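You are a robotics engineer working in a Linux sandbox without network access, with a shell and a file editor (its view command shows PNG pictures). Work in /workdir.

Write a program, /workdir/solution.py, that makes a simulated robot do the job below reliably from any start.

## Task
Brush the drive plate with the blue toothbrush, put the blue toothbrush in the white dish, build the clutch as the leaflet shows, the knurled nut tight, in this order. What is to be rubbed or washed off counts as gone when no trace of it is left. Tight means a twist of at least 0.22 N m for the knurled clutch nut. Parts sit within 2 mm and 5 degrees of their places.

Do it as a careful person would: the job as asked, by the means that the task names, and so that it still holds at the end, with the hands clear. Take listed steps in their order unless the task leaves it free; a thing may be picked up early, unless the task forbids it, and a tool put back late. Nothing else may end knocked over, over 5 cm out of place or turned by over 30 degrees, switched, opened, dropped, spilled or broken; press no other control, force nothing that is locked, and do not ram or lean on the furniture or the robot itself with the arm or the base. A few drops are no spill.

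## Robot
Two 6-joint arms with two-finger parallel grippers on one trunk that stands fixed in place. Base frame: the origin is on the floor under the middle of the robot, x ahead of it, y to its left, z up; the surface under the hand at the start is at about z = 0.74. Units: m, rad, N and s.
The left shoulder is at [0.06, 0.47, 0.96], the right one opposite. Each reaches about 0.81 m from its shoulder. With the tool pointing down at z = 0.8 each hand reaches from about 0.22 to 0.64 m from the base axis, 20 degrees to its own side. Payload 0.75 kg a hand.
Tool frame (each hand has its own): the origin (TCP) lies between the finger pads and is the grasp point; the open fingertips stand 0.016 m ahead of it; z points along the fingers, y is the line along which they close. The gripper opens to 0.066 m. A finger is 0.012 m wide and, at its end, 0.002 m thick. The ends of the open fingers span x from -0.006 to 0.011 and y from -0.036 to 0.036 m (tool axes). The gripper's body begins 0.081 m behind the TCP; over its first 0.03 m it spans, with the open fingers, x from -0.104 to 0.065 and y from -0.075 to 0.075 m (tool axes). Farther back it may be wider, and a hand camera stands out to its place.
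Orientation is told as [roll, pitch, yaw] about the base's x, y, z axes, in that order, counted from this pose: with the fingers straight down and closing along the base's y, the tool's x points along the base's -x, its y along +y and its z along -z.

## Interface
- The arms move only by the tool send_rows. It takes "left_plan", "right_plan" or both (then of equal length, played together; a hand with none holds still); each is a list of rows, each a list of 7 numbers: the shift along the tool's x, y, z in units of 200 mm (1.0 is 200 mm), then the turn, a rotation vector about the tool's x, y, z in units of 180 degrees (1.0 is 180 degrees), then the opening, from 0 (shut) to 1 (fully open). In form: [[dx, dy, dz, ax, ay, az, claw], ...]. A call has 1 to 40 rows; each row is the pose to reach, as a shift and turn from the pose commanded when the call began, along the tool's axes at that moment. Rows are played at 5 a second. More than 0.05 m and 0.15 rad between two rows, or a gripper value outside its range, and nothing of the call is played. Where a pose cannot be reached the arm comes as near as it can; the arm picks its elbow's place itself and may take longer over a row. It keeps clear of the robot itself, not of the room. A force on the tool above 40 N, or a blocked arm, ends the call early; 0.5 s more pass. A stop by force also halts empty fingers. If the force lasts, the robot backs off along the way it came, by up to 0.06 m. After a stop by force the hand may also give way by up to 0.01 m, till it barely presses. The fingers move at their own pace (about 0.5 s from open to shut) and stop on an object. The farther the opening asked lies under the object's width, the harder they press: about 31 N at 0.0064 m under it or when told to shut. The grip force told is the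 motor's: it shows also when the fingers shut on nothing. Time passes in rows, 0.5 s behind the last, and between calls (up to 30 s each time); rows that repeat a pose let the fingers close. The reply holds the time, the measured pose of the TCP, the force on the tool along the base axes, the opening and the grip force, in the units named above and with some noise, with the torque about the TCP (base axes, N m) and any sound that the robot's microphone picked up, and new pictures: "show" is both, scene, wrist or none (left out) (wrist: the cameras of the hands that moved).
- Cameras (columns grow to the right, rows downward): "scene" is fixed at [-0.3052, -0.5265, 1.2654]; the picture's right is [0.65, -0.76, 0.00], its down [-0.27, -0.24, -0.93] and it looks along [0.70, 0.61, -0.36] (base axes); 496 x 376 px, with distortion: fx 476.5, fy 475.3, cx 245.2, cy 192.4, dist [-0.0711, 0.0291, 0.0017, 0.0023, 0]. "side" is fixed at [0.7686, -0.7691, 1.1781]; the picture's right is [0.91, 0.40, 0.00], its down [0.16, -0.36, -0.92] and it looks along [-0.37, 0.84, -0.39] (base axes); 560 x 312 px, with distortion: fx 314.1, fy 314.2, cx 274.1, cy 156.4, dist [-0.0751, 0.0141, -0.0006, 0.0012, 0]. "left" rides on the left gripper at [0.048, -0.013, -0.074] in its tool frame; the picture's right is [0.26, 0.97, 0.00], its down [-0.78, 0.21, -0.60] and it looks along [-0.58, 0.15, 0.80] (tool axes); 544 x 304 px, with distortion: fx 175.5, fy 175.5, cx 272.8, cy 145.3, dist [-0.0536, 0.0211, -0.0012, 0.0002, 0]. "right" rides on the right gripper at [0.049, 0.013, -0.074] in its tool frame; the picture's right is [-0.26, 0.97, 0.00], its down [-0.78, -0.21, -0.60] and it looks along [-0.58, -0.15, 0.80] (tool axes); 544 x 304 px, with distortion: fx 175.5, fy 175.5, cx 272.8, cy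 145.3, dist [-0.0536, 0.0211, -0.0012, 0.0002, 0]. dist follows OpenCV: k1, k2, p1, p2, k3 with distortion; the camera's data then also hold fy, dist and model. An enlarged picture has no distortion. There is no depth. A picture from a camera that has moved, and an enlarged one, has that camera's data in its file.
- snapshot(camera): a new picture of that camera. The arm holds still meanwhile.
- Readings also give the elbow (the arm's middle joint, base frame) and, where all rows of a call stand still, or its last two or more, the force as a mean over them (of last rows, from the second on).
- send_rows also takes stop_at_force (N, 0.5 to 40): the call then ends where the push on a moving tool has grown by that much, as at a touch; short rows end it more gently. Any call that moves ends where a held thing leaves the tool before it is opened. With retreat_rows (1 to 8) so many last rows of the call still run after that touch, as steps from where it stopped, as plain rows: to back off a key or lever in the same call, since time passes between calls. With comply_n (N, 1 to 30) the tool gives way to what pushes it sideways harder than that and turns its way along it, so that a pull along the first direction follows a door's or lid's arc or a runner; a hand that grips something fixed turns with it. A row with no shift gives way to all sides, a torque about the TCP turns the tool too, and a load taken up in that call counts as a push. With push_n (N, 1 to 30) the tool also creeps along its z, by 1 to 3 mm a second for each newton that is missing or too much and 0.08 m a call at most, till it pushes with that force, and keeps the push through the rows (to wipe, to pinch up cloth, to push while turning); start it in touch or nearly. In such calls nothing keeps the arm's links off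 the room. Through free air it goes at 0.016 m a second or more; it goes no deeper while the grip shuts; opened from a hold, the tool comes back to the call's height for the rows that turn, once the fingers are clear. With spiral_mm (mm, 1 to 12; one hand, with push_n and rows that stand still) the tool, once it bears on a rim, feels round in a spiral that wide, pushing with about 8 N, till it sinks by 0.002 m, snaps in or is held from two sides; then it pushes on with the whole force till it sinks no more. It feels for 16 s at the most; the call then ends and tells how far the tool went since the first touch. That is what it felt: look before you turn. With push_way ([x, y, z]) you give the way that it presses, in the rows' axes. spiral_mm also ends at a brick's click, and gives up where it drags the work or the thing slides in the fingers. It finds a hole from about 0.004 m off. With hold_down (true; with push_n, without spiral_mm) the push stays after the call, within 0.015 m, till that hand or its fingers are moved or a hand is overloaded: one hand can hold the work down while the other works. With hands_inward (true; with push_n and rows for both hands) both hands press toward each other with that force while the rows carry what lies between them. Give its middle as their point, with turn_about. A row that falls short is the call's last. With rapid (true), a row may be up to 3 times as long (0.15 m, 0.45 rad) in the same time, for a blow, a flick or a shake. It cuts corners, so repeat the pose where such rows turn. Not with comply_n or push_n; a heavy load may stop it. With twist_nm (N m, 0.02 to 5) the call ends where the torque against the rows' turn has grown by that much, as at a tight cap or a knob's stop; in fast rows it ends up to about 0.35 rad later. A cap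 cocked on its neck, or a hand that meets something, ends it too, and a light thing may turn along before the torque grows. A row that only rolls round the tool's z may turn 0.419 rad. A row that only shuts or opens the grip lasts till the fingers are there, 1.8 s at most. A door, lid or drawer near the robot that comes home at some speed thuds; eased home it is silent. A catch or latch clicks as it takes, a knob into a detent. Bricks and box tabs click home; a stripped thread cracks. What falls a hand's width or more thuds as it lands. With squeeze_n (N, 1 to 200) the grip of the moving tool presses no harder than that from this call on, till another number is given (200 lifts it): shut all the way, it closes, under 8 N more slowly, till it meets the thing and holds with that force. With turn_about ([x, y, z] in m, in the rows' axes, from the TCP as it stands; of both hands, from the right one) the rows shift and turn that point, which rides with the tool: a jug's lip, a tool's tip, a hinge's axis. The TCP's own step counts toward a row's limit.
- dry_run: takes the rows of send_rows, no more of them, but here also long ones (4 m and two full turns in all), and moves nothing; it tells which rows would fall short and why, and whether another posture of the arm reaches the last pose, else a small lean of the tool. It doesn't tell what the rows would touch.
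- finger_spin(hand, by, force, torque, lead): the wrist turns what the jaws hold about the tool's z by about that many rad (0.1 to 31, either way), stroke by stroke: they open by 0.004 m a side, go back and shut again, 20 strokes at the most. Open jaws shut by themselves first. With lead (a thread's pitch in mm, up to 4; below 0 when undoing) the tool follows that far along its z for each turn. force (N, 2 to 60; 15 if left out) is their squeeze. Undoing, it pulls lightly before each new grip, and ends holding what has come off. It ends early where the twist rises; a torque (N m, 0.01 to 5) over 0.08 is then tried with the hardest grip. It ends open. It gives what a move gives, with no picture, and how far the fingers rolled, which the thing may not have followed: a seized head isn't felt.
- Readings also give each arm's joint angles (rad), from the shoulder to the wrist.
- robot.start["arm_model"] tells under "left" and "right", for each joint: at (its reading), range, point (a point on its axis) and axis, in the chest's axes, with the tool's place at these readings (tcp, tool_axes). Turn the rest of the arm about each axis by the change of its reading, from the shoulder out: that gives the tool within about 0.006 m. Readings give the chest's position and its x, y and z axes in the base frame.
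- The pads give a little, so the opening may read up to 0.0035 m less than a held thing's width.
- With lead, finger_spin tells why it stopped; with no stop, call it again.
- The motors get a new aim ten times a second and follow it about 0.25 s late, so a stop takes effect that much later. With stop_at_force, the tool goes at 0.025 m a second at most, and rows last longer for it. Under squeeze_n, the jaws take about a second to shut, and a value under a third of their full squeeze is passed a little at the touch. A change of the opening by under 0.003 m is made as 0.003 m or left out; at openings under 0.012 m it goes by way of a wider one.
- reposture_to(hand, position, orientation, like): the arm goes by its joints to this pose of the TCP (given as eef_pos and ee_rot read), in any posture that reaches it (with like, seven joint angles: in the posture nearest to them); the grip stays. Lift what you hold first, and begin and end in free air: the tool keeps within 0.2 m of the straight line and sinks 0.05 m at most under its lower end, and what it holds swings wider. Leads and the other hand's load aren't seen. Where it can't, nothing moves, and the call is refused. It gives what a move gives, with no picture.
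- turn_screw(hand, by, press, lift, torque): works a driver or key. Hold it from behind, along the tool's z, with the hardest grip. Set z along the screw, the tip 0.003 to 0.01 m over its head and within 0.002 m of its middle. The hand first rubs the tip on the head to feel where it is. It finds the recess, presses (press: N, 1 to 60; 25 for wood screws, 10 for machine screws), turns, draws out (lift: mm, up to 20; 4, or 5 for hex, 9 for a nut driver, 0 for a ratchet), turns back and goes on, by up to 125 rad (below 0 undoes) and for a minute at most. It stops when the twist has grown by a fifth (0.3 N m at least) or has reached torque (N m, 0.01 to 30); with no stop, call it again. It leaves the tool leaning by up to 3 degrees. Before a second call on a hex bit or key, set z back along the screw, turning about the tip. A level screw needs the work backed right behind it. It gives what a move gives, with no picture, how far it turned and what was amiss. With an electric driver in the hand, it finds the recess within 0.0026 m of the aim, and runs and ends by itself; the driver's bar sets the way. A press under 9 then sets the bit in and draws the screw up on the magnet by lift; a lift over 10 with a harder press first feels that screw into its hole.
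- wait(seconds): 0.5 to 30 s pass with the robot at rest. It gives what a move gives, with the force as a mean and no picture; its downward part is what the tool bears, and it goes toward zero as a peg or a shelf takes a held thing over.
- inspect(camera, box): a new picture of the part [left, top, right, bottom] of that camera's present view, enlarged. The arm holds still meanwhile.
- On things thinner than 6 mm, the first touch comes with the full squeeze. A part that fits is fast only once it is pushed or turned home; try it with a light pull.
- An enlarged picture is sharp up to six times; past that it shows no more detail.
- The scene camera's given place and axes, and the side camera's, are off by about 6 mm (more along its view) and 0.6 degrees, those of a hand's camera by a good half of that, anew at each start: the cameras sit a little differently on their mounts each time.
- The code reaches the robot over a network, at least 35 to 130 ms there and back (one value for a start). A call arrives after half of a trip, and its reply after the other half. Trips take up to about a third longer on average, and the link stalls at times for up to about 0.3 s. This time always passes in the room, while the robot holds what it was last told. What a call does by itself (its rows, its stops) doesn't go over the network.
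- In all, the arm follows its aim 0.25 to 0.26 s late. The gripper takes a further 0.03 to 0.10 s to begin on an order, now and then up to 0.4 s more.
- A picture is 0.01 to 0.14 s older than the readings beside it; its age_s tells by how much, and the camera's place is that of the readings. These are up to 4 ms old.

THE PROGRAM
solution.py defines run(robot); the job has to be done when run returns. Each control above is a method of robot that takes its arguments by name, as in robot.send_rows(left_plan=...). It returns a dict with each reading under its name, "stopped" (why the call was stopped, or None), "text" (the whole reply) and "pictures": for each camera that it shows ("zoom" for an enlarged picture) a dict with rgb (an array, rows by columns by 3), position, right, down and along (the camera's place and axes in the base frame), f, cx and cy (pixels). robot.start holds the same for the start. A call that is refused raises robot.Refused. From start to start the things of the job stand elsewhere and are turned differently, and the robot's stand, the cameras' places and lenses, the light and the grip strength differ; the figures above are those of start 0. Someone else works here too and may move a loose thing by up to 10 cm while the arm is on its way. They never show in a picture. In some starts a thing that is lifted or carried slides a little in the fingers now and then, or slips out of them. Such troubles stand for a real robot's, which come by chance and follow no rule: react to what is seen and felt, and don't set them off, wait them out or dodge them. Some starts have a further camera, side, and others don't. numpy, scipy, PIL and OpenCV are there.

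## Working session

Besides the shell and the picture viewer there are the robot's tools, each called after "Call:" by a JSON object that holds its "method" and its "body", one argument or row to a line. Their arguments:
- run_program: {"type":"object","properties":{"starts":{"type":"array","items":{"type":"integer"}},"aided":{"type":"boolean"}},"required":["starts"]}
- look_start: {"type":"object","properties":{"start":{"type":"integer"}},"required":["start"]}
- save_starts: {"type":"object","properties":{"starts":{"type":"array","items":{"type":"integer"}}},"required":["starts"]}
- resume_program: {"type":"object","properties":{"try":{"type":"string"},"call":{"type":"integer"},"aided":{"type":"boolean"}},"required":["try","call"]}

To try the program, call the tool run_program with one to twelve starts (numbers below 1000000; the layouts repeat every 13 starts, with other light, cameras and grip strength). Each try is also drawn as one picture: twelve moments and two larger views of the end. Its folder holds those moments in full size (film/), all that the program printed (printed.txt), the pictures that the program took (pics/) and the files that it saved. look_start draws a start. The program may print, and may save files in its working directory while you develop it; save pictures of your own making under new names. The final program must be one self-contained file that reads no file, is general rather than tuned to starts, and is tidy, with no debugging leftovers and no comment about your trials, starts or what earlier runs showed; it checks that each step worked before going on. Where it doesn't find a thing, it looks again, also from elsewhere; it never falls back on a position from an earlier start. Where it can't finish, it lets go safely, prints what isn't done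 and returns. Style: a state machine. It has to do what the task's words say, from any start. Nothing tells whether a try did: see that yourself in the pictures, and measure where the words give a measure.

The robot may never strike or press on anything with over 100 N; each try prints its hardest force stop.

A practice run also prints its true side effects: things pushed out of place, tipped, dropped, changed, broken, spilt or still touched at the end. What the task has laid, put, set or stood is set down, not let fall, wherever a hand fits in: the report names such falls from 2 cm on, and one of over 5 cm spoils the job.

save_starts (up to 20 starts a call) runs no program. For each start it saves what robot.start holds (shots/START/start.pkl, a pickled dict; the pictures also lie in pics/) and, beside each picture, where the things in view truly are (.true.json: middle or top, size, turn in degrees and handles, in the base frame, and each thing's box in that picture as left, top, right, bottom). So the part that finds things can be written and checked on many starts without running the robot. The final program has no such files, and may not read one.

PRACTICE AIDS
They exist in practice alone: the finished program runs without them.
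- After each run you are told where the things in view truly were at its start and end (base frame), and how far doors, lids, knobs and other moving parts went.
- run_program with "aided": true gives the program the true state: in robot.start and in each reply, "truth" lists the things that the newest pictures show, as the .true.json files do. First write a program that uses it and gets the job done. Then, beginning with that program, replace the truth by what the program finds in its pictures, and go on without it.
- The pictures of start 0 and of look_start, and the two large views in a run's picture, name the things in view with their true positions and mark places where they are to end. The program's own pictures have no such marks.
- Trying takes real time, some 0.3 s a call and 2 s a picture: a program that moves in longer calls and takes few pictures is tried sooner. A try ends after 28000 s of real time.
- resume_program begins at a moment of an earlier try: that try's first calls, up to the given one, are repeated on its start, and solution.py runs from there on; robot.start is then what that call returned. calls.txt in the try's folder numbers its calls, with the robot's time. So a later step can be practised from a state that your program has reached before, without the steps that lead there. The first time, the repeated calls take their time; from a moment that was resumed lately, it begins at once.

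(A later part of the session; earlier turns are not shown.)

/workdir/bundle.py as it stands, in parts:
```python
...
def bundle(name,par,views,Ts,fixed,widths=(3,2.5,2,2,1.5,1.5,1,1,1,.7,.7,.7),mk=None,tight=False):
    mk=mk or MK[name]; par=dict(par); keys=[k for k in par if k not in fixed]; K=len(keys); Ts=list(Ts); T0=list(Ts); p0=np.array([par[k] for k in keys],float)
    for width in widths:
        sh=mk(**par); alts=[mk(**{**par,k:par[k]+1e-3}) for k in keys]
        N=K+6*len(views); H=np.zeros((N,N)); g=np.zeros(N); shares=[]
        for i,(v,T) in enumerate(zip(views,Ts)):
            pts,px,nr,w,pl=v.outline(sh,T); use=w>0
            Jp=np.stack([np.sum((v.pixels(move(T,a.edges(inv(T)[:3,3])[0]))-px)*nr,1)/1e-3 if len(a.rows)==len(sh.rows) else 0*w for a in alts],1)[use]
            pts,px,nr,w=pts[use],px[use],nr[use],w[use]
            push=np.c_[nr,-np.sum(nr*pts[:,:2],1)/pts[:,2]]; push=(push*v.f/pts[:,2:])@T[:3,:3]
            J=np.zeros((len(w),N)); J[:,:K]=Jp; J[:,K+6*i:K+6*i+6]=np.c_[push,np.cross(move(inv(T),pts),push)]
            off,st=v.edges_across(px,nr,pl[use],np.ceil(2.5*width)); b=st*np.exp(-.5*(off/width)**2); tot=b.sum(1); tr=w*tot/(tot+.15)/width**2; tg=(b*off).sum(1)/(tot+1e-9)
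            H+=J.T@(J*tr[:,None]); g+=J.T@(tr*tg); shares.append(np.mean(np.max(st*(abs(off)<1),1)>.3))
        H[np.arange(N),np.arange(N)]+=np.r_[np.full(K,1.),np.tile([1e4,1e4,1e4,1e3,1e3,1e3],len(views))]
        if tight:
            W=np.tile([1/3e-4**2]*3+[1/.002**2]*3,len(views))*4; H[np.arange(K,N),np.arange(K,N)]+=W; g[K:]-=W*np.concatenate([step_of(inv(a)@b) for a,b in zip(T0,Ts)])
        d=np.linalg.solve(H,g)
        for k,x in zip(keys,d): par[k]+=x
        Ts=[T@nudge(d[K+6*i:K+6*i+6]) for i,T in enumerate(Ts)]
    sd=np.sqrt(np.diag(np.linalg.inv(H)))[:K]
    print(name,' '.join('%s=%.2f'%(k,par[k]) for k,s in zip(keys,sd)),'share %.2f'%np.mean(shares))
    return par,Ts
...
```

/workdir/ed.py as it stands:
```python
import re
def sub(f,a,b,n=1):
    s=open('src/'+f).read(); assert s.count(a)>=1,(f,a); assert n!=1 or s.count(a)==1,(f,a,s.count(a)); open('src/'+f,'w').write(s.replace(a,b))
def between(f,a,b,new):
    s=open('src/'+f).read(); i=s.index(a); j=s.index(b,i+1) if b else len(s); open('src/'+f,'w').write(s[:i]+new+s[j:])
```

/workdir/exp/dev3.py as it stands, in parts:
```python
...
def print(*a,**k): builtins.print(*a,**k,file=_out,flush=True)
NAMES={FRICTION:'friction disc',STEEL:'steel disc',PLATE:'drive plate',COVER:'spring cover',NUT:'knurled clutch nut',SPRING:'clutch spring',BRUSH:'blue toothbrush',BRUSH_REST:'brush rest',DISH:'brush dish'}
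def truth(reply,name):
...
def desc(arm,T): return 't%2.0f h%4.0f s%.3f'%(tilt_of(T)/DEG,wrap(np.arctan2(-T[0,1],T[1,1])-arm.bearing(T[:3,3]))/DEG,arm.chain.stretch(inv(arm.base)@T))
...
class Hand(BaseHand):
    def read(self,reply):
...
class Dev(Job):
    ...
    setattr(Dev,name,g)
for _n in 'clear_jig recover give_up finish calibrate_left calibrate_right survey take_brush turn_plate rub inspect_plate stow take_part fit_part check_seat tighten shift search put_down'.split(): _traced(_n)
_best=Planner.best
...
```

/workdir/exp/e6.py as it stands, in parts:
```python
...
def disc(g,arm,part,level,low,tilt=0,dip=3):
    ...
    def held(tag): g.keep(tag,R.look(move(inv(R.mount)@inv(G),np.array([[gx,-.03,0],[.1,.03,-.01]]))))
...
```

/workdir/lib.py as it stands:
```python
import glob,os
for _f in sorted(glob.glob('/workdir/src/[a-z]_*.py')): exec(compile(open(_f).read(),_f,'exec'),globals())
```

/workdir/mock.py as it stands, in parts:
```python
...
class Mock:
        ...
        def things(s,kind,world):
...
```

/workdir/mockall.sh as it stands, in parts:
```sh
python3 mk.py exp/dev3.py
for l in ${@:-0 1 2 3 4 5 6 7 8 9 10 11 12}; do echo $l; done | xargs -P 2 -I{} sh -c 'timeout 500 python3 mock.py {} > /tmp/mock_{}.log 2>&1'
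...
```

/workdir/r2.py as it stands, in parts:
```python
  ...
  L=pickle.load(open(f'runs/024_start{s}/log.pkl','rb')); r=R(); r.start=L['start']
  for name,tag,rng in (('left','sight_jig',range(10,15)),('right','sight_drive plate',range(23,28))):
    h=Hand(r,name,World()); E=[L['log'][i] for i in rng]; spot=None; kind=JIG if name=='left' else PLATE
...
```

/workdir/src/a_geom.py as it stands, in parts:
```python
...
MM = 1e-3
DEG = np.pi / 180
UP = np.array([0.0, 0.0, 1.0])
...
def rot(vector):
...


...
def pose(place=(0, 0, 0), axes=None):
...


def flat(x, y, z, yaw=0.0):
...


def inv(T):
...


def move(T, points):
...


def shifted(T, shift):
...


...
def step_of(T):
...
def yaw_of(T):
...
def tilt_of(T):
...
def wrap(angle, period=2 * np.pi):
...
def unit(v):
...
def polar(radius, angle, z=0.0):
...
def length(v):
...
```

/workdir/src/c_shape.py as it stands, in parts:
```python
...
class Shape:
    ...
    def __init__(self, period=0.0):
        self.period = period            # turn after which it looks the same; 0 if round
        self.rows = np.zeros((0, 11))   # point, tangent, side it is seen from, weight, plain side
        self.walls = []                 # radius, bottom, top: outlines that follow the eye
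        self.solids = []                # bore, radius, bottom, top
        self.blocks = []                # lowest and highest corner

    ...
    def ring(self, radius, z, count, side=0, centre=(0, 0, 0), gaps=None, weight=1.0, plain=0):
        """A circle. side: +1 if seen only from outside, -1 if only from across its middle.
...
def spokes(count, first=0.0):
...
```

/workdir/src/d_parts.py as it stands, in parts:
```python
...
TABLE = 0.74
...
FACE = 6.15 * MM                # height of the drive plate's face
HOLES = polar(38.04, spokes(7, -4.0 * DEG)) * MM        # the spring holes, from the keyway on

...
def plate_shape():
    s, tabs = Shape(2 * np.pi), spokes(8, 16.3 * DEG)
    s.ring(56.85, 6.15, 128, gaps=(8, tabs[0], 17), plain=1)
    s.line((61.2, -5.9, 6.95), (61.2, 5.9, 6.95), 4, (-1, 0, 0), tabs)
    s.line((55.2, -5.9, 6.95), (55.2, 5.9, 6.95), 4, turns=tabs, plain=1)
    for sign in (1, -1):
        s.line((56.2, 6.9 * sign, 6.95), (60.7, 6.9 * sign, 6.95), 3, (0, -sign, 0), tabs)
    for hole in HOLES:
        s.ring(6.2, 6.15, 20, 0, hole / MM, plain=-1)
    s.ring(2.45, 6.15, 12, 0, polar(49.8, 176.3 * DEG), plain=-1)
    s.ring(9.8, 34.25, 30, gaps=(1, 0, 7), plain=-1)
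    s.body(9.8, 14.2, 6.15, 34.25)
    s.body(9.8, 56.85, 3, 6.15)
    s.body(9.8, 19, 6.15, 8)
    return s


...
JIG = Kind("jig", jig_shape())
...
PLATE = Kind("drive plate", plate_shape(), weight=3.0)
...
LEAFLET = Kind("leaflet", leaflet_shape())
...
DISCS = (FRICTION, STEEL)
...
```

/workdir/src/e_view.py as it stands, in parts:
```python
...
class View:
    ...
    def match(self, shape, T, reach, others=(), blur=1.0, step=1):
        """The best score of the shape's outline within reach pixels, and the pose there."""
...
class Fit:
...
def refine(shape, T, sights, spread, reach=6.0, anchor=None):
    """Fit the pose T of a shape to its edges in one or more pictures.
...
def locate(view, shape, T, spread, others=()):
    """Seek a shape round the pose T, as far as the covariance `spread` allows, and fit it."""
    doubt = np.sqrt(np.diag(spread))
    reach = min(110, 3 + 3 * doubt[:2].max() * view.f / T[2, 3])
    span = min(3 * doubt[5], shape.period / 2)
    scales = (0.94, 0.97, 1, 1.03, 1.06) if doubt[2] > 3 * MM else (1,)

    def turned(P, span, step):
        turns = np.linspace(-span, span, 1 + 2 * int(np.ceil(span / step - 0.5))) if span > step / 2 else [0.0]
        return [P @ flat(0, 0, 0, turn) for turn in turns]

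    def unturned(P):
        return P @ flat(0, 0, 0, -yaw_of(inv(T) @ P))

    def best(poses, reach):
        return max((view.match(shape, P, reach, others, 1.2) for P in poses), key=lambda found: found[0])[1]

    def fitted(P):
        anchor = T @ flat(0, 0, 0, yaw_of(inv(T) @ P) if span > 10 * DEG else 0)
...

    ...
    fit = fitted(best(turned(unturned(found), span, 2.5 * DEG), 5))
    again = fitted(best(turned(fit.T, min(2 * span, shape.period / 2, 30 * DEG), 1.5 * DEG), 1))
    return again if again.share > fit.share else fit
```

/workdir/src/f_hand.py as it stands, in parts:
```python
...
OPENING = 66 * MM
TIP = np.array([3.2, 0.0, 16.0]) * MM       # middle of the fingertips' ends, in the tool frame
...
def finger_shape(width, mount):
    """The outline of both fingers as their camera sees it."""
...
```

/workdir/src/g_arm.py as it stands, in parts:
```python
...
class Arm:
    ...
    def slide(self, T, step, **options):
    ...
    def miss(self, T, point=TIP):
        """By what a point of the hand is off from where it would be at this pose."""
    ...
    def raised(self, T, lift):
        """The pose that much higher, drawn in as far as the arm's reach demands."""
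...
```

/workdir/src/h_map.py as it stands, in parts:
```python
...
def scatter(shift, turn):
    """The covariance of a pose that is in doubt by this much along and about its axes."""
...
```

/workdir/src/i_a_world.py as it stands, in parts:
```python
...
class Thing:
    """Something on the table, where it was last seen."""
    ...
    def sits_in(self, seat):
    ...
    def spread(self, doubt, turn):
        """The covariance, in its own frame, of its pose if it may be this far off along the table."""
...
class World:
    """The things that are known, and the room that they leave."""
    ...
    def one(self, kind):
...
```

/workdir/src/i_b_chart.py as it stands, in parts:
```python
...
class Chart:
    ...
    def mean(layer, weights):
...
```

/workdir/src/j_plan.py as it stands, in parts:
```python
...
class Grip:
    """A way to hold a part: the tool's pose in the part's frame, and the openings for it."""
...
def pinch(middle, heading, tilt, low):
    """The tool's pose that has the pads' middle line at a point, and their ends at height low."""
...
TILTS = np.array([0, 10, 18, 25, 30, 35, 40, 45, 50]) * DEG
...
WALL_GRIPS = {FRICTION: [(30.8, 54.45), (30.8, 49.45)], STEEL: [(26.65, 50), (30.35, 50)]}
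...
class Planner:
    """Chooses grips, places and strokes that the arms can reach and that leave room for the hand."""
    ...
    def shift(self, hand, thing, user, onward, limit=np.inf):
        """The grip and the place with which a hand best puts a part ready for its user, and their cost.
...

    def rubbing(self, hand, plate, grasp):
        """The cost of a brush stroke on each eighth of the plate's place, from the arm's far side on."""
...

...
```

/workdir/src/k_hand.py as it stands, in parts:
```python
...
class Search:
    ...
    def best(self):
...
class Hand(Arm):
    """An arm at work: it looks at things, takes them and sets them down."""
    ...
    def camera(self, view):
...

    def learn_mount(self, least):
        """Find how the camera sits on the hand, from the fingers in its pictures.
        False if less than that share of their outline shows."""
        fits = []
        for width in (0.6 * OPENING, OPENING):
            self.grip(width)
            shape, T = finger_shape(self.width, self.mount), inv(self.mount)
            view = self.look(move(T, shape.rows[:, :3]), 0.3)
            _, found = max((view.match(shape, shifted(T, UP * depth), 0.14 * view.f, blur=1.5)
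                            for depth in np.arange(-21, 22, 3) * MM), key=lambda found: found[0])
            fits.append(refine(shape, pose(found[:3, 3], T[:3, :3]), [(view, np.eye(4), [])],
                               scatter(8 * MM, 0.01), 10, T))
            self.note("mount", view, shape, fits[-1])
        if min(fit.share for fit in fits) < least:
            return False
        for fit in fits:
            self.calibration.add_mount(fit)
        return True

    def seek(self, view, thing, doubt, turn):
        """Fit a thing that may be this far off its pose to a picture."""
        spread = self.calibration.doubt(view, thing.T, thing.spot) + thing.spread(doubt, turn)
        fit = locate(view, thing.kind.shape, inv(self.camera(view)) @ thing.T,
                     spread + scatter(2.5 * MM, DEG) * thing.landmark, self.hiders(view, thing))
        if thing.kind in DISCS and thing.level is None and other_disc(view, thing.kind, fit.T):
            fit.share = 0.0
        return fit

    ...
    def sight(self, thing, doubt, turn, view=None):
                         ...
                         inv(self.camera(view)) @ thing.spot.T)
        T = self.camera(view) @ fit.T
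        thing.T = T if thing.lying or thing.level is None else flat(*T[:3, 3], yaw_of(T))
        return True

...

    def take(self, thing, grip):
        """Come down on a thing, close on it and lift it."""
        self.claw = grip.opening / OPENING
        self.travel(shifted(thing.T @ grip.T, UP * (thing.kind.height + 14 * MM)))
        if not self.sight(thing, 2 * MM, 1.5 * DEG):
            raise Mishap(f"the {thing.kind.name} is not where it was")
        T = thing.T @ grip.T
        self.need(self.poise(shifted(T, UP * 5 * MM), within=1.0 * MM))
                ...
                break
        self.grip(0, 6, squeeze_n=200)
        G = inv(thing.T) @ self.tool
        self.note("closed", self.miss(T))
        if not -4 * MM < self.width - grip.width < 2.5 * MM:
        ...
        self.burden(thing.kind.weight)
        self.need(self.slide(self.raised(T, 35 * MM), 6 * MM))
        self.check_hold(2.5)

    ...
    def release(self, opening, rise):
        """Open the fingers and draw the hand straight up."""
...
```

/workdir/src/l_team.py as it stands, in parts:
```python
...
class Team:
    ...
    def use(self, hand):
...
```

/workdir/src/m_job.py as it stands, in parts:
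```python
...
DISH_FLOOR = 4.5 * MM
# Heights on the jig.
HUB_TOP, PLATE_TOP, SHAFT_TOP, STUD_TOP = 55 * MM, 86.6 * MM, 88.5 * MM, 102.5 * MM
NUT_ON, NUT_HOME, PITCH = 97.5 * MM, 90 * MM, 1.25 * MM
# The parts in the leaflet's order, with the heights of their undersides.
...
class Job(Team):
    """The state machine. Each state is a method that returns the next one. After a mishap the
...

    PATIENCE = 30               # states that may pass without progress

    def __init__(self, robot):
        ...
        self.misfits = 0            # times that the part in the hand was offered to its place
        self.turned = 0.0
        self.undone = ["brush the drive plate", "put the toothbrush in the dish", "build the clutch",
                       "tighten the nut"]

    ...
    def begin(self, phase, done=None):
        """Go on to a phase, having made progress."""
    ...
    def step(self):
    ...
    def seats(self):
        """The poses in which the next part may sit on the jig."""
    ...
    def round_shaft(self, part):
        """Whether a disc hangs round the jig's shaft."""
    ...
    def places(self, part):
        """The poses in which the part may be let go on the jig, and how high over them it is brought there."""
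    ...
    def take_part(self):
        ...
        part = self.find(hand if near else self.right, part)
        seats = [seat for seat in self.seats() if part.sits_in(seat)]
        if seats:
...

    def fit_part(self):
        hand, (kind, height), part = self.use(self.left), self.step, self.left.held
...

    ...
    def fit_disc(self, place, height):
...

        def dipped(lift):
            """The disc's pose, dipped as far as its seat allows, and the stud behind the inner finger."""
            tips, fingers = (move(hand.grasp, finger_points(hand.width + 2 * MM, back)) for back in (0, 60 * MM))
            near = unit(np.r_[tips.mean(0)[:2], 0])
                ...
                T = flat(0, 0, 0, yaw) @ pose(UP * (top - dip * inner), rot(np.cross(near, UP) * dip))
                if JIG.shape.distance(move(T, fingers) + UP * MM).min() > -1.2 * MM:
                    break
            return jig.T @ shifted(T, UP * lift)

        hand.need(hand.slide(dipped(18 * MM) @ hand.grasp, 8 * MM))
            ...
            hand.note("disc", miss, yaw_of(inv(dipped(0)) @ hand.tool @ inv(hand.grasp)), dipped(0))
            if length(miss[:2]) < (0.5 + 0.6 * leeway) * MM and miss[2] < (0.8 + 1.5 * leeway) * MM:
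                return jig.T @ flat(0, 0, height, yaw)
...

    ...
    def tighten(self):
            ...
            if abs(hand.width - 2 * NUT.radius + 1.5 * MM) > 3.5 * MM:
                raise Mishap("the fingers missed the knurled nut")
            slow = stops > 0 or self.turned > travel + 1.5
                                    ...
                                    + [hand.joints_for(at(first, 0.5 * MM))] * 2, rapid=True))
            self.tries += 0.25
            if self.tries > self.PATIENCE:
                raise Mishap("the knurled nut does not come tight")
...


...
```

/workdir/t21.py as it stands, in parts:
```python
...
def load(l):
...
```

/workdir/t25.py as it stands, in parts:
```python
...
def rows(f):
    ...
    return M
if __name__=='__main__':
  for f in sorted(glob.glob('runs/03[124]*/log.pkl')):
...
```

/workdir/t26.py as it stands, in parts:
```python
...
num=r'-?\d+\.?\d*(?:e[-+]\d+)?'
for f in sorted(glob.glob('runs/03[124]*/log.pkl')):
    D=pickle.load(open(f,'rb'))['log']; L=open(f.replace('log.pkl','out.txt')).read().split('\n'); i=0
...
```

```bash
cd /workdir && cat > t27.py <<'EOF'
from lib import *
import pickle,glob,collections
np.set_printoptions(precision=1,suppress=True,linewidth=220)
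JIGS={0:(.52,.22),1:(.62,.07),2:(.47,.17),3:(.57,.12),4:(.47,.17),5:(.52,.22),6:(.47,.12),7:(.52,.12),8:(.52,.12),9:(.52,.12),10:(.47,.12),11:(.52,.17),12:(.52,.22)}
NM={'friction disc':2,'steel disc':1.03,'drive plate':17.1,'spring cover':6.4,'knurled nut':7.2}
R=collections.defaultdict(list)
def cases():
  for f in sorted(glob.glob('runs/03[124]*/log.pkl')):
    D=pickle.load(open(f,'rb'))['log']; lay=int(f.split('start')[1][:-8])%13
    for i,(a,b) in enumerate(zip(D,D[1:])):
        if a['tag'].startswith('hold') and b['tag']=='sight_jig' and b['by']=='line_up':
            k=a['tag'][5:]; tr=a['truth']; tr=tr if isinstance(tr,list) else tr['things']; Tw=a['cam']@a['Ts'][0]; c=move(Tw,UP*NM[k]*MM)
            ts=[np.array(t['centre']) for t in tr if t['name']==k.replace('knurled nut','knurled clutch nut')]
            if ts: yield f,i,k,a,b,min(ts,key=lambda p:length(p-c))-np.r_[JIGS[lay],TABLE],c
if __name__=='__main__':
  for f,i,k,a,b,true,c in cases():
    J=b['cam']@b['Ts'][0]; Jf=move(J,UP*52*MM)-UP*52*MM
    ray=unit((Jf-a['cam'][:3,3])*[1,1,0]); A=np.array([ray,np.cross(UP,ray),UP]); e=[A@(c-P-true)*1e3 for P in (b['prior'][:3,3],J[:3,3],Jf)]
    R[k].append(np.r_[e[0],e[1],e[2]])
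    if 'disc' in k: print(f[5:8],f[14:-8],i,k[:5],'prior',e[0],'fit',e[1],'at hub',e[2],'share %.2f'%b['share'],'tilt %.1f'%(tilt_of(J)/DEG))
  for k,x in R.items(): print(k,len(x),'mean',np.mean(x,0),'sd',np.std(x,0))
EOF
python3 t27.py
```

```text
031 40 69 frict prior [ 0.2 -0.4  0.2] fit [ 1.4 -0.1 -0.1] at hub [ 1.  -0.4 -0.1] share 0.79 tilt 0.5
031 40 83 steel prior [ 0.8  0.1 -0.2] fit [ 0.4  0.3 -0.1] at hub [ 0.5  0.3 -0.1] share 0.80 tilt 0.1
031 40 91 frict prior [ 0.2 -0.2  0. ] fit [-0.7 -0.3  0.3] at hub [-0.4 -0.2  0.3] share 0.76 tilt 0.4
031 42 65 frict prior [ 0.9 -0.   0.6] fit [ 1.3  0.  -0.1] at hub [ 0.9 -0.3 -0.1] share 0.93 tilt 0.5
031 42 79 steel prior [ 0.2 -0.6 -0.6] fit [ 1.3  0.3 -0.5] at hub [ 1.1  0.1 -0.5] share 0.82 tilt 0.3
031 42 87 frict prior [-0.1  0.5 -0.2] fit [ 0.3  0.1 -0.3] at hub [ 0.4 -0.  -0.3] share 0.88 tilt 0.2
031 42 97 frict prior [-0.3 -0.8 -0.5] fit [-1.1 -0.6  0.1] at hub [-0.8 -0.5  0.1] share 0.82 tilt 0.4
031 43 104 frict prior [1.5 1.  0.4] fit [ 0.7 -0.4 -0.3] at hub [ 0.4 -0.4 -0.3] share 0.74 tilt 0.3
031 43 115 steel prior [-1.   0.1 -1.3] fit [-0.   0.1 -1. ] at hub [ 0.5  0.  -1. ] share 0.72 tilt 0.6
031 45 64 frict prior [-0.5 -0.5  1.2] fit [ 0.6 -0.4  0.2] at hub [ 0.5 -0.5  0.2] share 0.82 tilt 0.2
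031 45 72 steel prior [ 1.3 -1.4  0.3] fit [ 1.2  0.2 -0.6] at hub [ 1.1  0.  -0.6] share 0.85 tilt 0.2
031 45 80 frict prior [-0.4 -0.5 -0.5] fit [ 0.3 -0.4 -0.2] at hub [ 0.1 -0.3 -0.2] share 0.76 tilt 0.3
032 53 69 frict prior [ 0.2 -0.2  0.1] fit [ 0.9  0.1 -0.2] at hub [ 0.6 -0.3 -0.2] share 0.83 tilt 0.5
032 53 75 frict prior [ 0.5 -0.5  0.6] fit [ 0.5 -0.6  0.7] at hub [ 0.5 -0.7  0.7] share 0.71 tilt 0.1
032 53 90 steel prior [-0.2 -0.5 -0.6] fit [-0.  -0.5 -1.1] at hub [ 0.  -0.4 -1.1] share 0.78 tilt 0.1
032 53 98 frict prior [-0.2 -0.3  0.1] fit [-0.3 -0.1  0.4] at hub [-0.3 -0.   0.4] share 0.74 tilt 0.1
032 57 72 frict prior [ 1.3 -1.   0.2] fit [ 0.3 -0.3 -0.3] at hub [ 0.3 -0.4 -0.3] share 0.76 tilt 0.2
032 57 80 steel prior [ 0.2 -0.3 -0.4] fit [-1.1  0.1 -0. ] at hub [-0.4 -0.2 -0. ] share 0.74 tilt 0.8
032 57 88 frict prior [0.4 0.2 0.4] fit [0.6 0.1 0.5] at hub [-0.1  0.1  0.5] share 0.66 tilt 0.7
032 61 65 frict prior [ 0.4 -0.7  0.6] fit [ 0.5 -0.3 -0.4] at hub [ 0.7 -0.4 -0.4] share 0.83 tilt 0.3
032 61 79 steel prior [-0.3 -0.2 -0. ] fit [-0.5  0.1  0.2] at hub [-0.2 -0.   0.2] share 0.86 tilt 0.4
032 61 87 frict prior [ 0.4 -0.1 -0.2] fit [ 0.2 -0.1 -0.3] at hub [ 0.2 -0.2 -0.3] share 0.79 tilt 0.1
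032 64 105 frict prior [ 1.  -0.3  0.8] fit [-1.1 -0.4  0.3] at hub [-0.5 -0.6  0.3] share 0.37 tilt 0.6
034 66 119 frict prior [1.2 0.4 0.4] fit [ 1.1  0.8 -0.3] at hub [ 1.1  0.6 -0.3] share 0.75 tilt 0.3
034 66 132 steel prior [ 0.4 -0.2 -0.6] fit [ 0.8 -0.2 -0.8] at hub [ 0.8 -0.1 -0.8] share 0.81 tilt 0.0
034 66 140 frict prior [ 0.6 -0.2 -0.6] fit [ 1.   0.  -0.4] at hub [ 0.6 -0.  -0.4] share 0.76 tilt 0.4
034 67 69 frict prior [ 1.1 -0.1  0.6] fit [ 0.3 -0.6 -0. ] at hub [ 0.2 -0.5 -0. ] share 0.79 tilt 0.2
034 67 77 steel prior [ 0.5 -0.7 -0.7] fit [ 0.7  0.4 -1.2] at hub [ 0.5  0.1 -1.2] share 0.88 tilt 0.4
034 67 91 frict prior [-0.6  0.  -0.4] fit [-1.2  0.7 -0.3] at hub [ 0.   0.5 -0.3] share 0.78 tilt 1.3
034 73 67 frict prior [-0.   1.1  0.5] fit [ 0.1 -0.2 -0.5] at hub [ 0.1 -0.5 -0.5] share 0.87 tilt 0.4
034 73 71 frict prior [-0.2  0.4  0.6] fit [0.  0.5 0.2] at hub [0.2 0.3 0.2] share 0.78 tilt 0.2
034 73 75 frict prior [0.4 0.  0.5] fit [ 0.4 -0.4  0.4] at hub [ 0.5 -0.3  0.4] share 0.81 tilt 0.1
034 73 84 frict prior [-0.3 -1.9 -0.1] fit [ 0.3 -0.  -0.4] at hub [ 0.2  0.  -0.4] share 0.77 tilt 0.2
034 73 94 frict prior [0.5 0.2 0. ] fit [0.2 0.5 0.1] at hub [0.2 0.3 0.1] share 0.78 tilt 0.2
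034 77 70 frict prior [-0.   0.1  0.5] fit [ 0.3  0.5 -0.2] at hub [ 0.2  0.5 -0.2] share 0.84 tilt 0.1
034 77 78 steel prior [0.9 0.2 0.7] fit [ 0.5  0.2 -0. ] at hub [ 0.8  0.2 -0. ] share 0.78 tilt 0.3
034 77 86 frict prior [0.8 0.3 0. ] fit [0.7 0.2 0.4] at hub [0.6 0.1 0.4] share 0.87 tilt 0.2
034 77 91 frict prior [0.4 0.2 0.6] fit [ 0.1 -0.2  0.5] at hub [ 0.3 -0.2  0.5] share 0.75 tilt 0.2
friction disc 28 mean [ 0.3 -0.1  0.2  0.3 -0.1 -0.   0.3 -0.2 -0. ] sd [0.6 0.6 0.4 0.6 0.4 0.3 0.4 0.4 0.3]
steel disc 10 mean [ 0.3 -0.3 -0.3  0.3  0.1 -0.5  0.5  0.  -0.5] sd [0.6 0.5 0.5 0.7 0.2 0.5 0.5 0.2 0.5]
drive plate 9 mean [-0.  -0.1  0.1 -0.2  0.   0.3 -0.2 -0.   0.3] sd [0.3 0.5 0.3 0.4 0.8 0.4 0.3 0.8 0.4]
spring cover 7 mean [-0.4 -0.1 -0.  -0.6 -0.1 -0.  -0.5 -0.1 -0. ] sd [0.5 0.2 0.4 0.5 0.5 0.5 0.3 0.5 0.5]
knurled nut 7 mean [-0.2 -0.1 -0.1 -0.2 -0.1 -0.2 -0.3  0.  -0.2] sd [0.4 0.3 0.5 0.6 0.2 0.5 0.7 0.2 0.5]
```

```bash
cd /workdir && cat > t28.py <<'EOF'
from t21 import *
import glob
# plate yaw search on first looks
for f in sorted(glob.glob('runs/0[23][1-6]*/log.pkl')):
    if f<'runs/025': continue
    D=pickle.load(open(f,'rb'))['log']; o=[]
    c=[l for l in D if l['tag']=='sight_drive plate' and l.get('by')=='recognise' and 'prior' in l and 'free' in l]
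    for l in c[:2]+c[3:10:3]:
        v=load(l); tr=l['truth']; tr=tr if isinstance(tr,list) else tr['things']; ts=[t for t in tr if t['name']=='drive plate']
        if not ts or l['prior'][2,3]>.76: continue
        for yaw in (0,1.):
            th=Thing(PLATE,flat(*l['prior'][:3,3],yaw)); t=time.time()
            fit=locate(v,PLATE.shape,inv(l['cam'])@th.T,th.spread(8*MM,np.pi)+scatter(2.6*MM,DEG))
            e=wrap(yaw_of(l['cam']@fit.T)-ts[0]['yaw']*DEG)/DEG; o.append('%.2f'%fit.share+('' if abs(e)<4 else '!%.0f'%e))
    print(f[5:-8],*o,'%.1fs'%(time.time()-t),flush=True)
EOF
timeout 550 python3 t28.py
```

```text
025_start14 0.76 0.76 0.76 0.75 0.71 0.70 0.71 0.72 0.77 0.77 0.3s
025_start16 0.83 0.83 0.81 0.82 0.66 0.67 0.75 0.75 0.64!153 0.64!-155 0.3s
025_start18 0.85 0.85 0.85 0.85 0.68 0.68 0.48!-51 0.61 0.86 0.86 0.4s
025_start22 0.81 0.81 0.82 0.82 0.70 0.70 0.64 0.64 0.79 0.79 0.3s
026_start24 0.88 0.88 0.87 0.86 0.72 0.72 0.29 0.11!69 0.81 0.80 0.5s
026_start27 0.79 0.79 0.79 0.79 0.63!-51 0.78 0.74 0.74 0.77 0.77 0.3s
026_start29 0.83 0.83 0.84 0.85 0.76 0.76 0.84 0.84 0.83 0.83 0.4s
026_start33 0.86 0.86 0.88 0.87 0.47!-101 0.47!-101 0.74 0.74 0.70!-51 0.70!-51 0.3s
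031_start40 0.80 0.80 0.79 0.79 0.79 0.59!103 0.76 0.66!-51 0.79 0.79 0.5s
031_start42 0.81 0.80 0.79 0.79 0.81 0.81 0.77 0.77 0.83 0.83 0.3s
031_start43 0.77 0.76 0.75 0.75 0.74 0.74 0.70 0.69 0.75 0.63!50 0.3s
031_start45 0.82 0.82 0.81 0.81 0.77 0.77 0.75 0.74 0.82 0.81 0.3s
032_start53 0.75 0.75 0.75 0.75 0.82 0.82 0.75 0.75 0.81 0.80 0.3s
032_start57 0.80 0.80 0.82 0.82 0.66 0.65 0.66 0.67 0.71 0.71 0.4s
032_start61 0.84 0.84 0.86 0.86 0.78 0.78 0.74 0.62!-53 0.80 0.80 0.4s
032_start64 0.13!-165 0.10!154 0.82 0.82 0.62 0.51!-51 0.60 0.61 0.57 0.57 0.3s
033_start54 0.85 0.85 0.86 0.86 0.17!-161 0.17!-149 0.10!-90 0.09!-90 0.4s
033_start56 0.80 0.80 0.14!148 0.10!25 0.84 0.84 0.18!-166 0.19!-166 0.4s
033_start59 0.85 0.85 0.86 0.85 0.87 0.87 0.08!-40 0.09!-40 0.5s
033_start62 0.83 0.83 0.82 0.82 0.5s
034_start66 0.63!-102 0.60!104 0.78 0.78 0.79 0.79 0.78 0.78 0.71 0.71 0.3s
034_start67 0.86 0.86 0.86 0.86 0.73 0.74 0.77 0.78 0.81 0.80 0.4s
034_start73 0.82 0.83 0.82 0.83 0.69 0.68 0.75 0.75 0.79 0.79 0.3s
034_start77 0.82 0.82 0.81 0.80 0.60 0.59 0.46!154 0.47!103 0.69 0.69 0.5s
```

```bash
cd /workdir && cat > e1.py <<'EOF'
from ed import *
between('e_view.py','    again = fitted(best(turned(fit.T',None,'''    again = fitted(best(turned(fit.T, min(2 * span, shape.period / 2, 30 * DEG), 1.5 * DEG), 1))
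    fit = max(fit, again, key=lambda fit: fit.share)
    twins = [fitted(fit.T @ flat(0, 0, 0, turn)) for turn in shape.twins if abs(wrap(turn)) < span]
    return max([fit] + twins, key=lambda fit: fit.share)
''')
sub('c_shape.py','''        self.rows = np.zeros((0, 11))''','''        self.twins = []                 # turns after which it looks nearly the same
        self.rows = np.zeros((0, 11))''')
sub('d_parts.py','''    s.ring(56.85, 6.15, 128''','''    s.twins = spokes(len(HOLES))[1:]
    s.ring(56.85, 6.15, 128''')
between('k_hand.py','    def learn_mount(','    def seek(','''    def learn_mount(self, least):
        """Find how the camera sits on the hand, from the fingers at two openings.
        False if less than that share of their outline shows, or the two pictures disagree."""
        T, sights = inv(self.mount), []
        for width in (0.6 * OPENING, OPENING):
            self.grip(width)
            shape = finger_shape(self.width, self.mount)
            sights.append((self.look(move(T, shape.rows[:, :3]), 0.3), shape))

        def guess(view, shape):
            matches = [view.match(shape, shifted(T, UP * depth), 0.14 * view.f, blur=1.5)
                       for depth in np.arange(-21, 22, 3) * MM]
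            return pose(max(matches, key=lambda match: match[0])[1][:3, 3], T[:3, :3])

        fits = max(([refine(shape, start, [(view, np.eye(4), [])], scatter(8 * MM, 0.01), 10, T)
                     for view, shape in sights] for start in [guess(*sight) for sight in sights]),
                   key=lambda fits: fits[0].share + fits[1].share)
        self.note("mount", *sights[0], fits[0])
        self.note("mount", *sights[1], fits[1])
        if min(fit.share for fit in fits) < least or length((fits[0].T - fits[1].T)[:3, 3]) > 1.8 * MM:
            return False
        for fit in fits:
            self.calibration.add_mount(fit)
        return True

''')
sub('k_hand.py','''        T = self.camera(view) @ fit.T
        thing.T = T if thing.lying or thing.level is None else flat(*T[:3, 3], yaw_of(T))
''','''        thing.T = self.camera(view) @ fit.T
        if thing.level is not None and not thing.lying:
            thing.T = flat(*(thing.middle - UP * thing.kind.height / 2), yaw_of(thing.T))
''')
sub('m_job.py','PATIENCE = 30 ','PATIENCE = 60 ')
sub('m_job.py','self.tries += 0.25\n','self.tries += 0.5\n')
sub('m_job.py','(0.8 + 1.5 * leeway)','(0.8 + 2.4 * leeway)')
sub('m_job.py','.min() > -1.2 * MM:','.min() > -0.8 * MM:')
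EOF
python3 e1.py; sed -i "s/if f<'runs\/025': continue/if f[5:-8] not in '025_start16 025_start18 026_start27 026_start33 031_start40 031_start43 032_start61 032_start64 034_start66 034_start77': continue/" t28.py; timeout 550 python3 t28.py
cat > t29.py <<'EOF'
from t21 import *
D=pickle.load(open('runs/034_start73/log.pkl','rb'))['log']; ls=D[1:3]
class H(Hand):
    def __init__(s): s.k=-1; s.told_mount=ls[0]['M']; s.errors=np.zeros(17); s.calibration=s
    def grip(s,w): s.k+=1; s.width=ls[s.k]['width']
    def look(s,*a): return load(ls[s.k])
    def note(s,w,v,sh,fit): print(fit.share,step_of(inv(s.told_mount)@inv(fit.T))[:3]*1e3)
    def add_mount(s,f): pass
print(H().learn_mount(.8))
EOF
python3 t29.py
```

```text
025_start16 0.83 0.83 0.81 0.82 0.66 0.67 0.75 0.75 0.79 0.78 0.5s
025_start18 0.85 0.85 0.85 0.85 0.68 0.68 0.60 0.61 0.86 0.86 0.6s
026_start27 0.79 0.79 0.79 0.79 0.78 0.78 0.74 0.74 0.77 0.77 0.4s
026_start33 0.86 0.86 0.88 0.87 0.72 0.72 0.74 0.74 0.80 0.80 0.4s
031_start40 0.80 0.80 0.79 0.79 0.79 0.79 0.76 0.76 0.79 0.79 0.4s
031_start43 0.77 0.76 0.75 0.75 0.74 0.74 0.70 0.69 0.75 0.75 0.4s
032_start61 0.84 0.84 0.86 0.86 0.78 0.78 0.74 0.74 0.80 0.80 0.6s
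032_start64 0.13!-165 0.11!-104 0.82 0.82 0.62 0.62 0.60 0.61 0.57 0.57 0.4s
034_start66 0.80 0.80 0.78 0.78 0.79 0.79 0.78 0.78 0.71 0.71 0.4s
034_start77 0.82 0.82 0.81 0.80 0.60 0.59 0.67 0.67 0.69 0.69 0.6s
0.9999999999999999 [0.9 4.6 3.1]
1.0 [0.9 4.5 3.8]
True
```

```bash
cd /workdir && cat > e1.py <<'EOF'
from ed import *
sub('k_hand.py','''    def take(self, thing, grip):
        """Come down on a thing, close on it and lift it."""
        self.claw''','''    def reach(self, thing, grip):
        """Bring the open fingers down into place for a grip on a thing."""
        self.claw''')
sub('k_hand.py','''                break
        self.grip(0, 6, squeeze_n=200)
''','''                break

    def take(self, thing, grip):
        """Come down on a thing, close on it and lift it."""
        self.reach(thing, grip)
        self.grip(0, 6, squeeze_n=200)
''')
sub('k_hand.py','self.note("closed", self.miss(T))','self.note("closed", self.miss(thing.T @ grip.T))')
sub('k_hand.py','self.slide(self.raised(T, 35 * MM), 6 * MM)','self.slide(self.raised(thing.T @ grip.T, 35 * MM), 6 * MM)')
sub('j_plan.py','''    def rubbing(self''','''    def coaxing(self, hand, disc):
        """The grip, in the jig's frame, whose inner finger stands on the hub within the high side
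        of a hanging disc, and draws that side over the hub's edge as it closes; None if there is none."""
        jig = self.world.one(JIG).T
        T, options = inv(jig) @ disc.T, []
        high = -T[:2, 3] - 40 * MM * T[:2, 2]
        for aside, side, tilt in product(np.array([0, -15, 15, -30, 30]) * DEG, (1, -1), TILTS):
            angle = np.arctan2(high[1], high[0]) + aside
            start = (WALL_GRIPS[disc.kind][0][0] - 3.5) * MM + T[:3, 3] @ polar(1, angle)
            pull, low = min(32 * MM - start, 16 * MM), HUB_TOP + 0.8 * MM
            grip = Grip(pinch(polar(start + pull + 15 * MM, angle, low + MM), angle + side * np.pi / 2, tilt, low),
                        30 * MM, pull, flush=True)
            options.append((self.cost(hand, jig @ grip.T, grip.opening, 30 * MM, disc) + 6 * aside ** 2 + tilt ** 2, grip))
        cost, grip = min(options, key=lambda option: option[0])
        return grip if cost < np.inf else None

    def rubbing(self''')
sub('m_job.py','''# Heights on the jig.
HUB_TOP, PLATE_TOP, SHAFT_TOP, STUD_TOP = 55 * MM, 86.6 * MM, 88.5 * MM, 102.5 * MM
''','')
sub('d_parts.py','''HOLES = polar''','''HUB_TOP, PLATE_TOP, SHAFT_TOP, STUD_TOP = 55 * MM, 86.6 * MM, 88.5 * MM, 102.5 * MM      # heights on the jig
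HOLES = polar''')
between('m_job.py','        seats = [seat for seat in self.seats() if part.sits_in','    def fit_part','''        seats = sorted(self.seats(), key=lambda seat: abs(yaw_of(inv(seat) @ part.T)))
        for seat in seats:
            if part.sits_in(seat):
                self.seating = part, seat
                return self.check_seat
        placing = self.planner.placing(hand, part, *self.places(part))
        grip, _, cost = self.planner.best(hand, part, placing) if near else (None, None, np.inf)
        in_line = abs(yaw_of(inv(seats[0]) @ part.T)) < 4.5 * DEG
        if self.round_shaft(part) and (cost == np.inf or in_line and self.coaxings < 3):
            self.seating = part, seats[0]
            return self.coax_disc
        limit = cost - 3 * (1 + part.moves)
        if limit < 1 or not self.shift(part, hand, lambda part, limit: self.planner.best(hand, part, placing, limit)[2], limit):
            self.take(hand, part, grip)
        self.misfits = self.coaxings = 0
        return self.build

    def coax_disc(self):
        """Draw a disc that hangs on the hub's edge over it, so that it drops into its seat."""
        hand, grip = self.use(self.left), self.planner.coaxing(self.left, self.seating[0])
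        self.coaxings += 1 if grip else 3
        if grip:
            hand.reach(self.world.one(JIG), grip)
            hand.grip(grip.width, 5)
            hand.release(grip.width + 6 * MM, 57 * MM)
        return self.check_seat

''')
sub('m_job.py','''        self.turned = 0.0
''','''        self.coaxings = 0           # times that a hanging disc was drawn toward its seat
        self.turned = 0.0           # how far the nut has been turned
''')
sub('m_job.py','''            return jig.T @ shifted(T, UP * lift)
''','''            ahead = unit((jig.middle - (hand.tool @ hand.mount)[:3, 3]) * [1, 1, 0])
            return shifted(jig.T @ T, UP * lift + ahead * 0.35 * MM)
''')
sub('m_job.py','''as far as its seat allows, and the stud behind the inner finger."""''','''as far as its seat allows, and the stud behind the inner finger.
            In the hand, a disc looks a little farther from the camera than it is."""''')
s=open('exp/dev3.py').read().replace("'clear_jig recover","'coax_disc clear_jig recover")
if '_coax' not in s: s+='''_coax=Planner.coaxing
def _c(s,hand,disc):
    g=_coax(s,hand,disc); print('  coax',g and (desc(hand,s.world.one(JIG).T@g.T),'open %.0f'%(g.opening*1e3))); return g
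Planner.coaxing=_c
'''
open('exp/dev3.py','w').write(s)
EOF
python3 e1.py
cat > exp/hang.py <<'EOF'
# ---- discs let go off centre, no brushing, ends after the discs
import os
RNG=np.random.default_rng(int.from_bytes(os.urandom(4),'little'))
Dev.brush=lambda s:s.begin(s.build)
_fd=Job.fit_disc
def _hang(s,place,height):
    seat=_fd(s,place,height); h=s.left
    if not getattr(h.held,'hung',0):
        h.held.hung=1; d=polar(RNG.uniform(1.8,5)*MM,RNG.uniform(0,6.3)); T=shifted(h.tool,UP*5*MM); h.slide(T,2*MM); h.slide(shifted(T,d),2*MM); print('  HANG',d*1e3)
    return seat
Dev.fit_disc=_hang
_tp=Dev.take_part
Dev.take_part=lambda s:_tp(s) if s.step[0] in DISCS else s.finish
EOF
cat > t30.py <<'EOF'
from lib import *
import pickle
np.set_printoptions(precision=1,suppress=True)
st=pickle.load(open('shots/0/start.pkl','rb'))
class R: start=st
for jig in((.52,.22),(.62,.07),(.47,.12),(.57,.12)):
  for kind in DISCS:
    for d in (1,6,12):
        w=World(); w.things=[Thing(JIG,flat(*jig,TABLE)),Thing(LEAFLET,flat(jig[0]+.19,jig[1],TABLE)@pose(axes=rot([0,.436,0])))]; h=Hand(R,'left',w); o=[]
        for a in spokes(12):
            T=pose(np.r_[jig,TABLE+.053]-polar(d*MM,a),rot(polar(.1,a-np.pi/2))); t=Thing(kind,T,None); w.things.append(t); g=Planner(w).coaxing(h,t); w.things.pop()
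            o.append('--' if not g else '%.0f/%.0f'%(tilt_of(g.T)/DEG,wrap(np.arctan2(*move(g.T,TIP)[1::-1])-a)/DEG))
        print(jig,kind.name[:5],d,*o)
EOF
python3 t30.py
```

```text
(0.52, 0.22) frict 1 30/-5 30/-5 0/0 0/0 0/0 0/0 0/-0 0/-0 0/-0 0/-0 30/5 30/-10
(0.52, 0.22) frict 6 45/-5 45/-20 45/-35 45/10 50/20 50/5 50/-20 45/-10 45/35 45/20 45/5 50/-10
(0.52, 0.22) frict 12 -- -- -- -- -- -- -- -- -- -- -- --
(0.52, 0.22) steel 1 45/-5 45/-20 45/-35 45/10 45/20 45/5 45/5 45/-10 45/35 45/20 45/5 45/-10
(0.52, 0.22) steel 6 50/25 50/-35 50/-35 50/25 50/35 50/35 50/-25 50/-25 50/35 50/35 50/-25 50/25
(0.52, 0.22) steel 12 -- -- -- -- -- -- -- -- -- -- -- --
(0.62, 0.07) frict 1 50/25 40/10 40/-5 40/-5 45/-20 50/35 40/20 40/5 40/5 50/-10 -- --
(0.62, 0.07) frict 6 50/25 45/10 40/-5 45/-5 50/-20 50/35 45/20 45/-10 45/5 50/-10 -- --
(0.62, 0.07) frict 12 -- -- -- -- -- -- -- -- -- -- -- --
(0.62, 0.07) steel 1 50/25 45/10 40/-5 45/-5 50/-20 50/35 45/20 45/-10 45/5 50/-10 -- --
(0.62, 0.07) steel 6 50/25 -- 50/25 -- 50/-35 50/35 50/35 50/-25 50/-25 -- -- --
(0.62, 0.07) steel 12 -- -- -- -- -- -- -- -- -- -- -- --
(0.47, 0.12) frict 1 30/-5 10/-3 0/0 0/0 0/0 0/-0 0/-0 0/-0 0/-0 30/5 30/-10 30/10
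(0.47, 0.12) frict 6 45/-5 45/-20 45/25 45/10 50/-5 50/-5 45/5 45/-25 45/35 45/5 50/5 45/10
(0.47, 0.12) frict 12 -- -- -- -- -- -- -- -- -- -- -- --
(0.47, 0.12) steel 1 45/-5 45/-20 45/25 45/10 45/-5 45/-5 45/5 45/-10 45/20 45/5 45/5 45/10
(0.47, 0.12) steel 6 50/-35 50/-35 50/25 50/25 50/25 50/-35 50/-35 50/-25 50/35 50/35 50/-25 50/-25
(0.47, 0.12) steel 12 -- -- -- -- -- -- -- -- -- -- -- --
(0.57, 0.12) frict 1 45/10 30/-5 30/-5 30/-5 30/-5 30/20 30/5 30/5 30/5 40/5 40/-25 --
(0.57, 0.12) frict 6 45/10 45/-20 40/-20 45/10 45/-5 45/20 45/5 45/-10 40/20 45/5 45/-25 --
(0.57, 0.12) frict 12 -- -- -- -- -- -- -- -- -- -- -- --
(0.57, 0.12) steel 1 45/10 45/-20 40/-20 45/10 45/-5 45/20 45/5 45/-10 40/20 45/5 45/-25 --
(0.57, 0.12) steel 6 50/25 -- 50/-35 50/25 50/-35 50/-35 50/35 50/-25 50/35 -- 50/-25 --
(0.57, 0.12) steel 12 -- -- -- -- -- -- -- -- -- -- -- --
```

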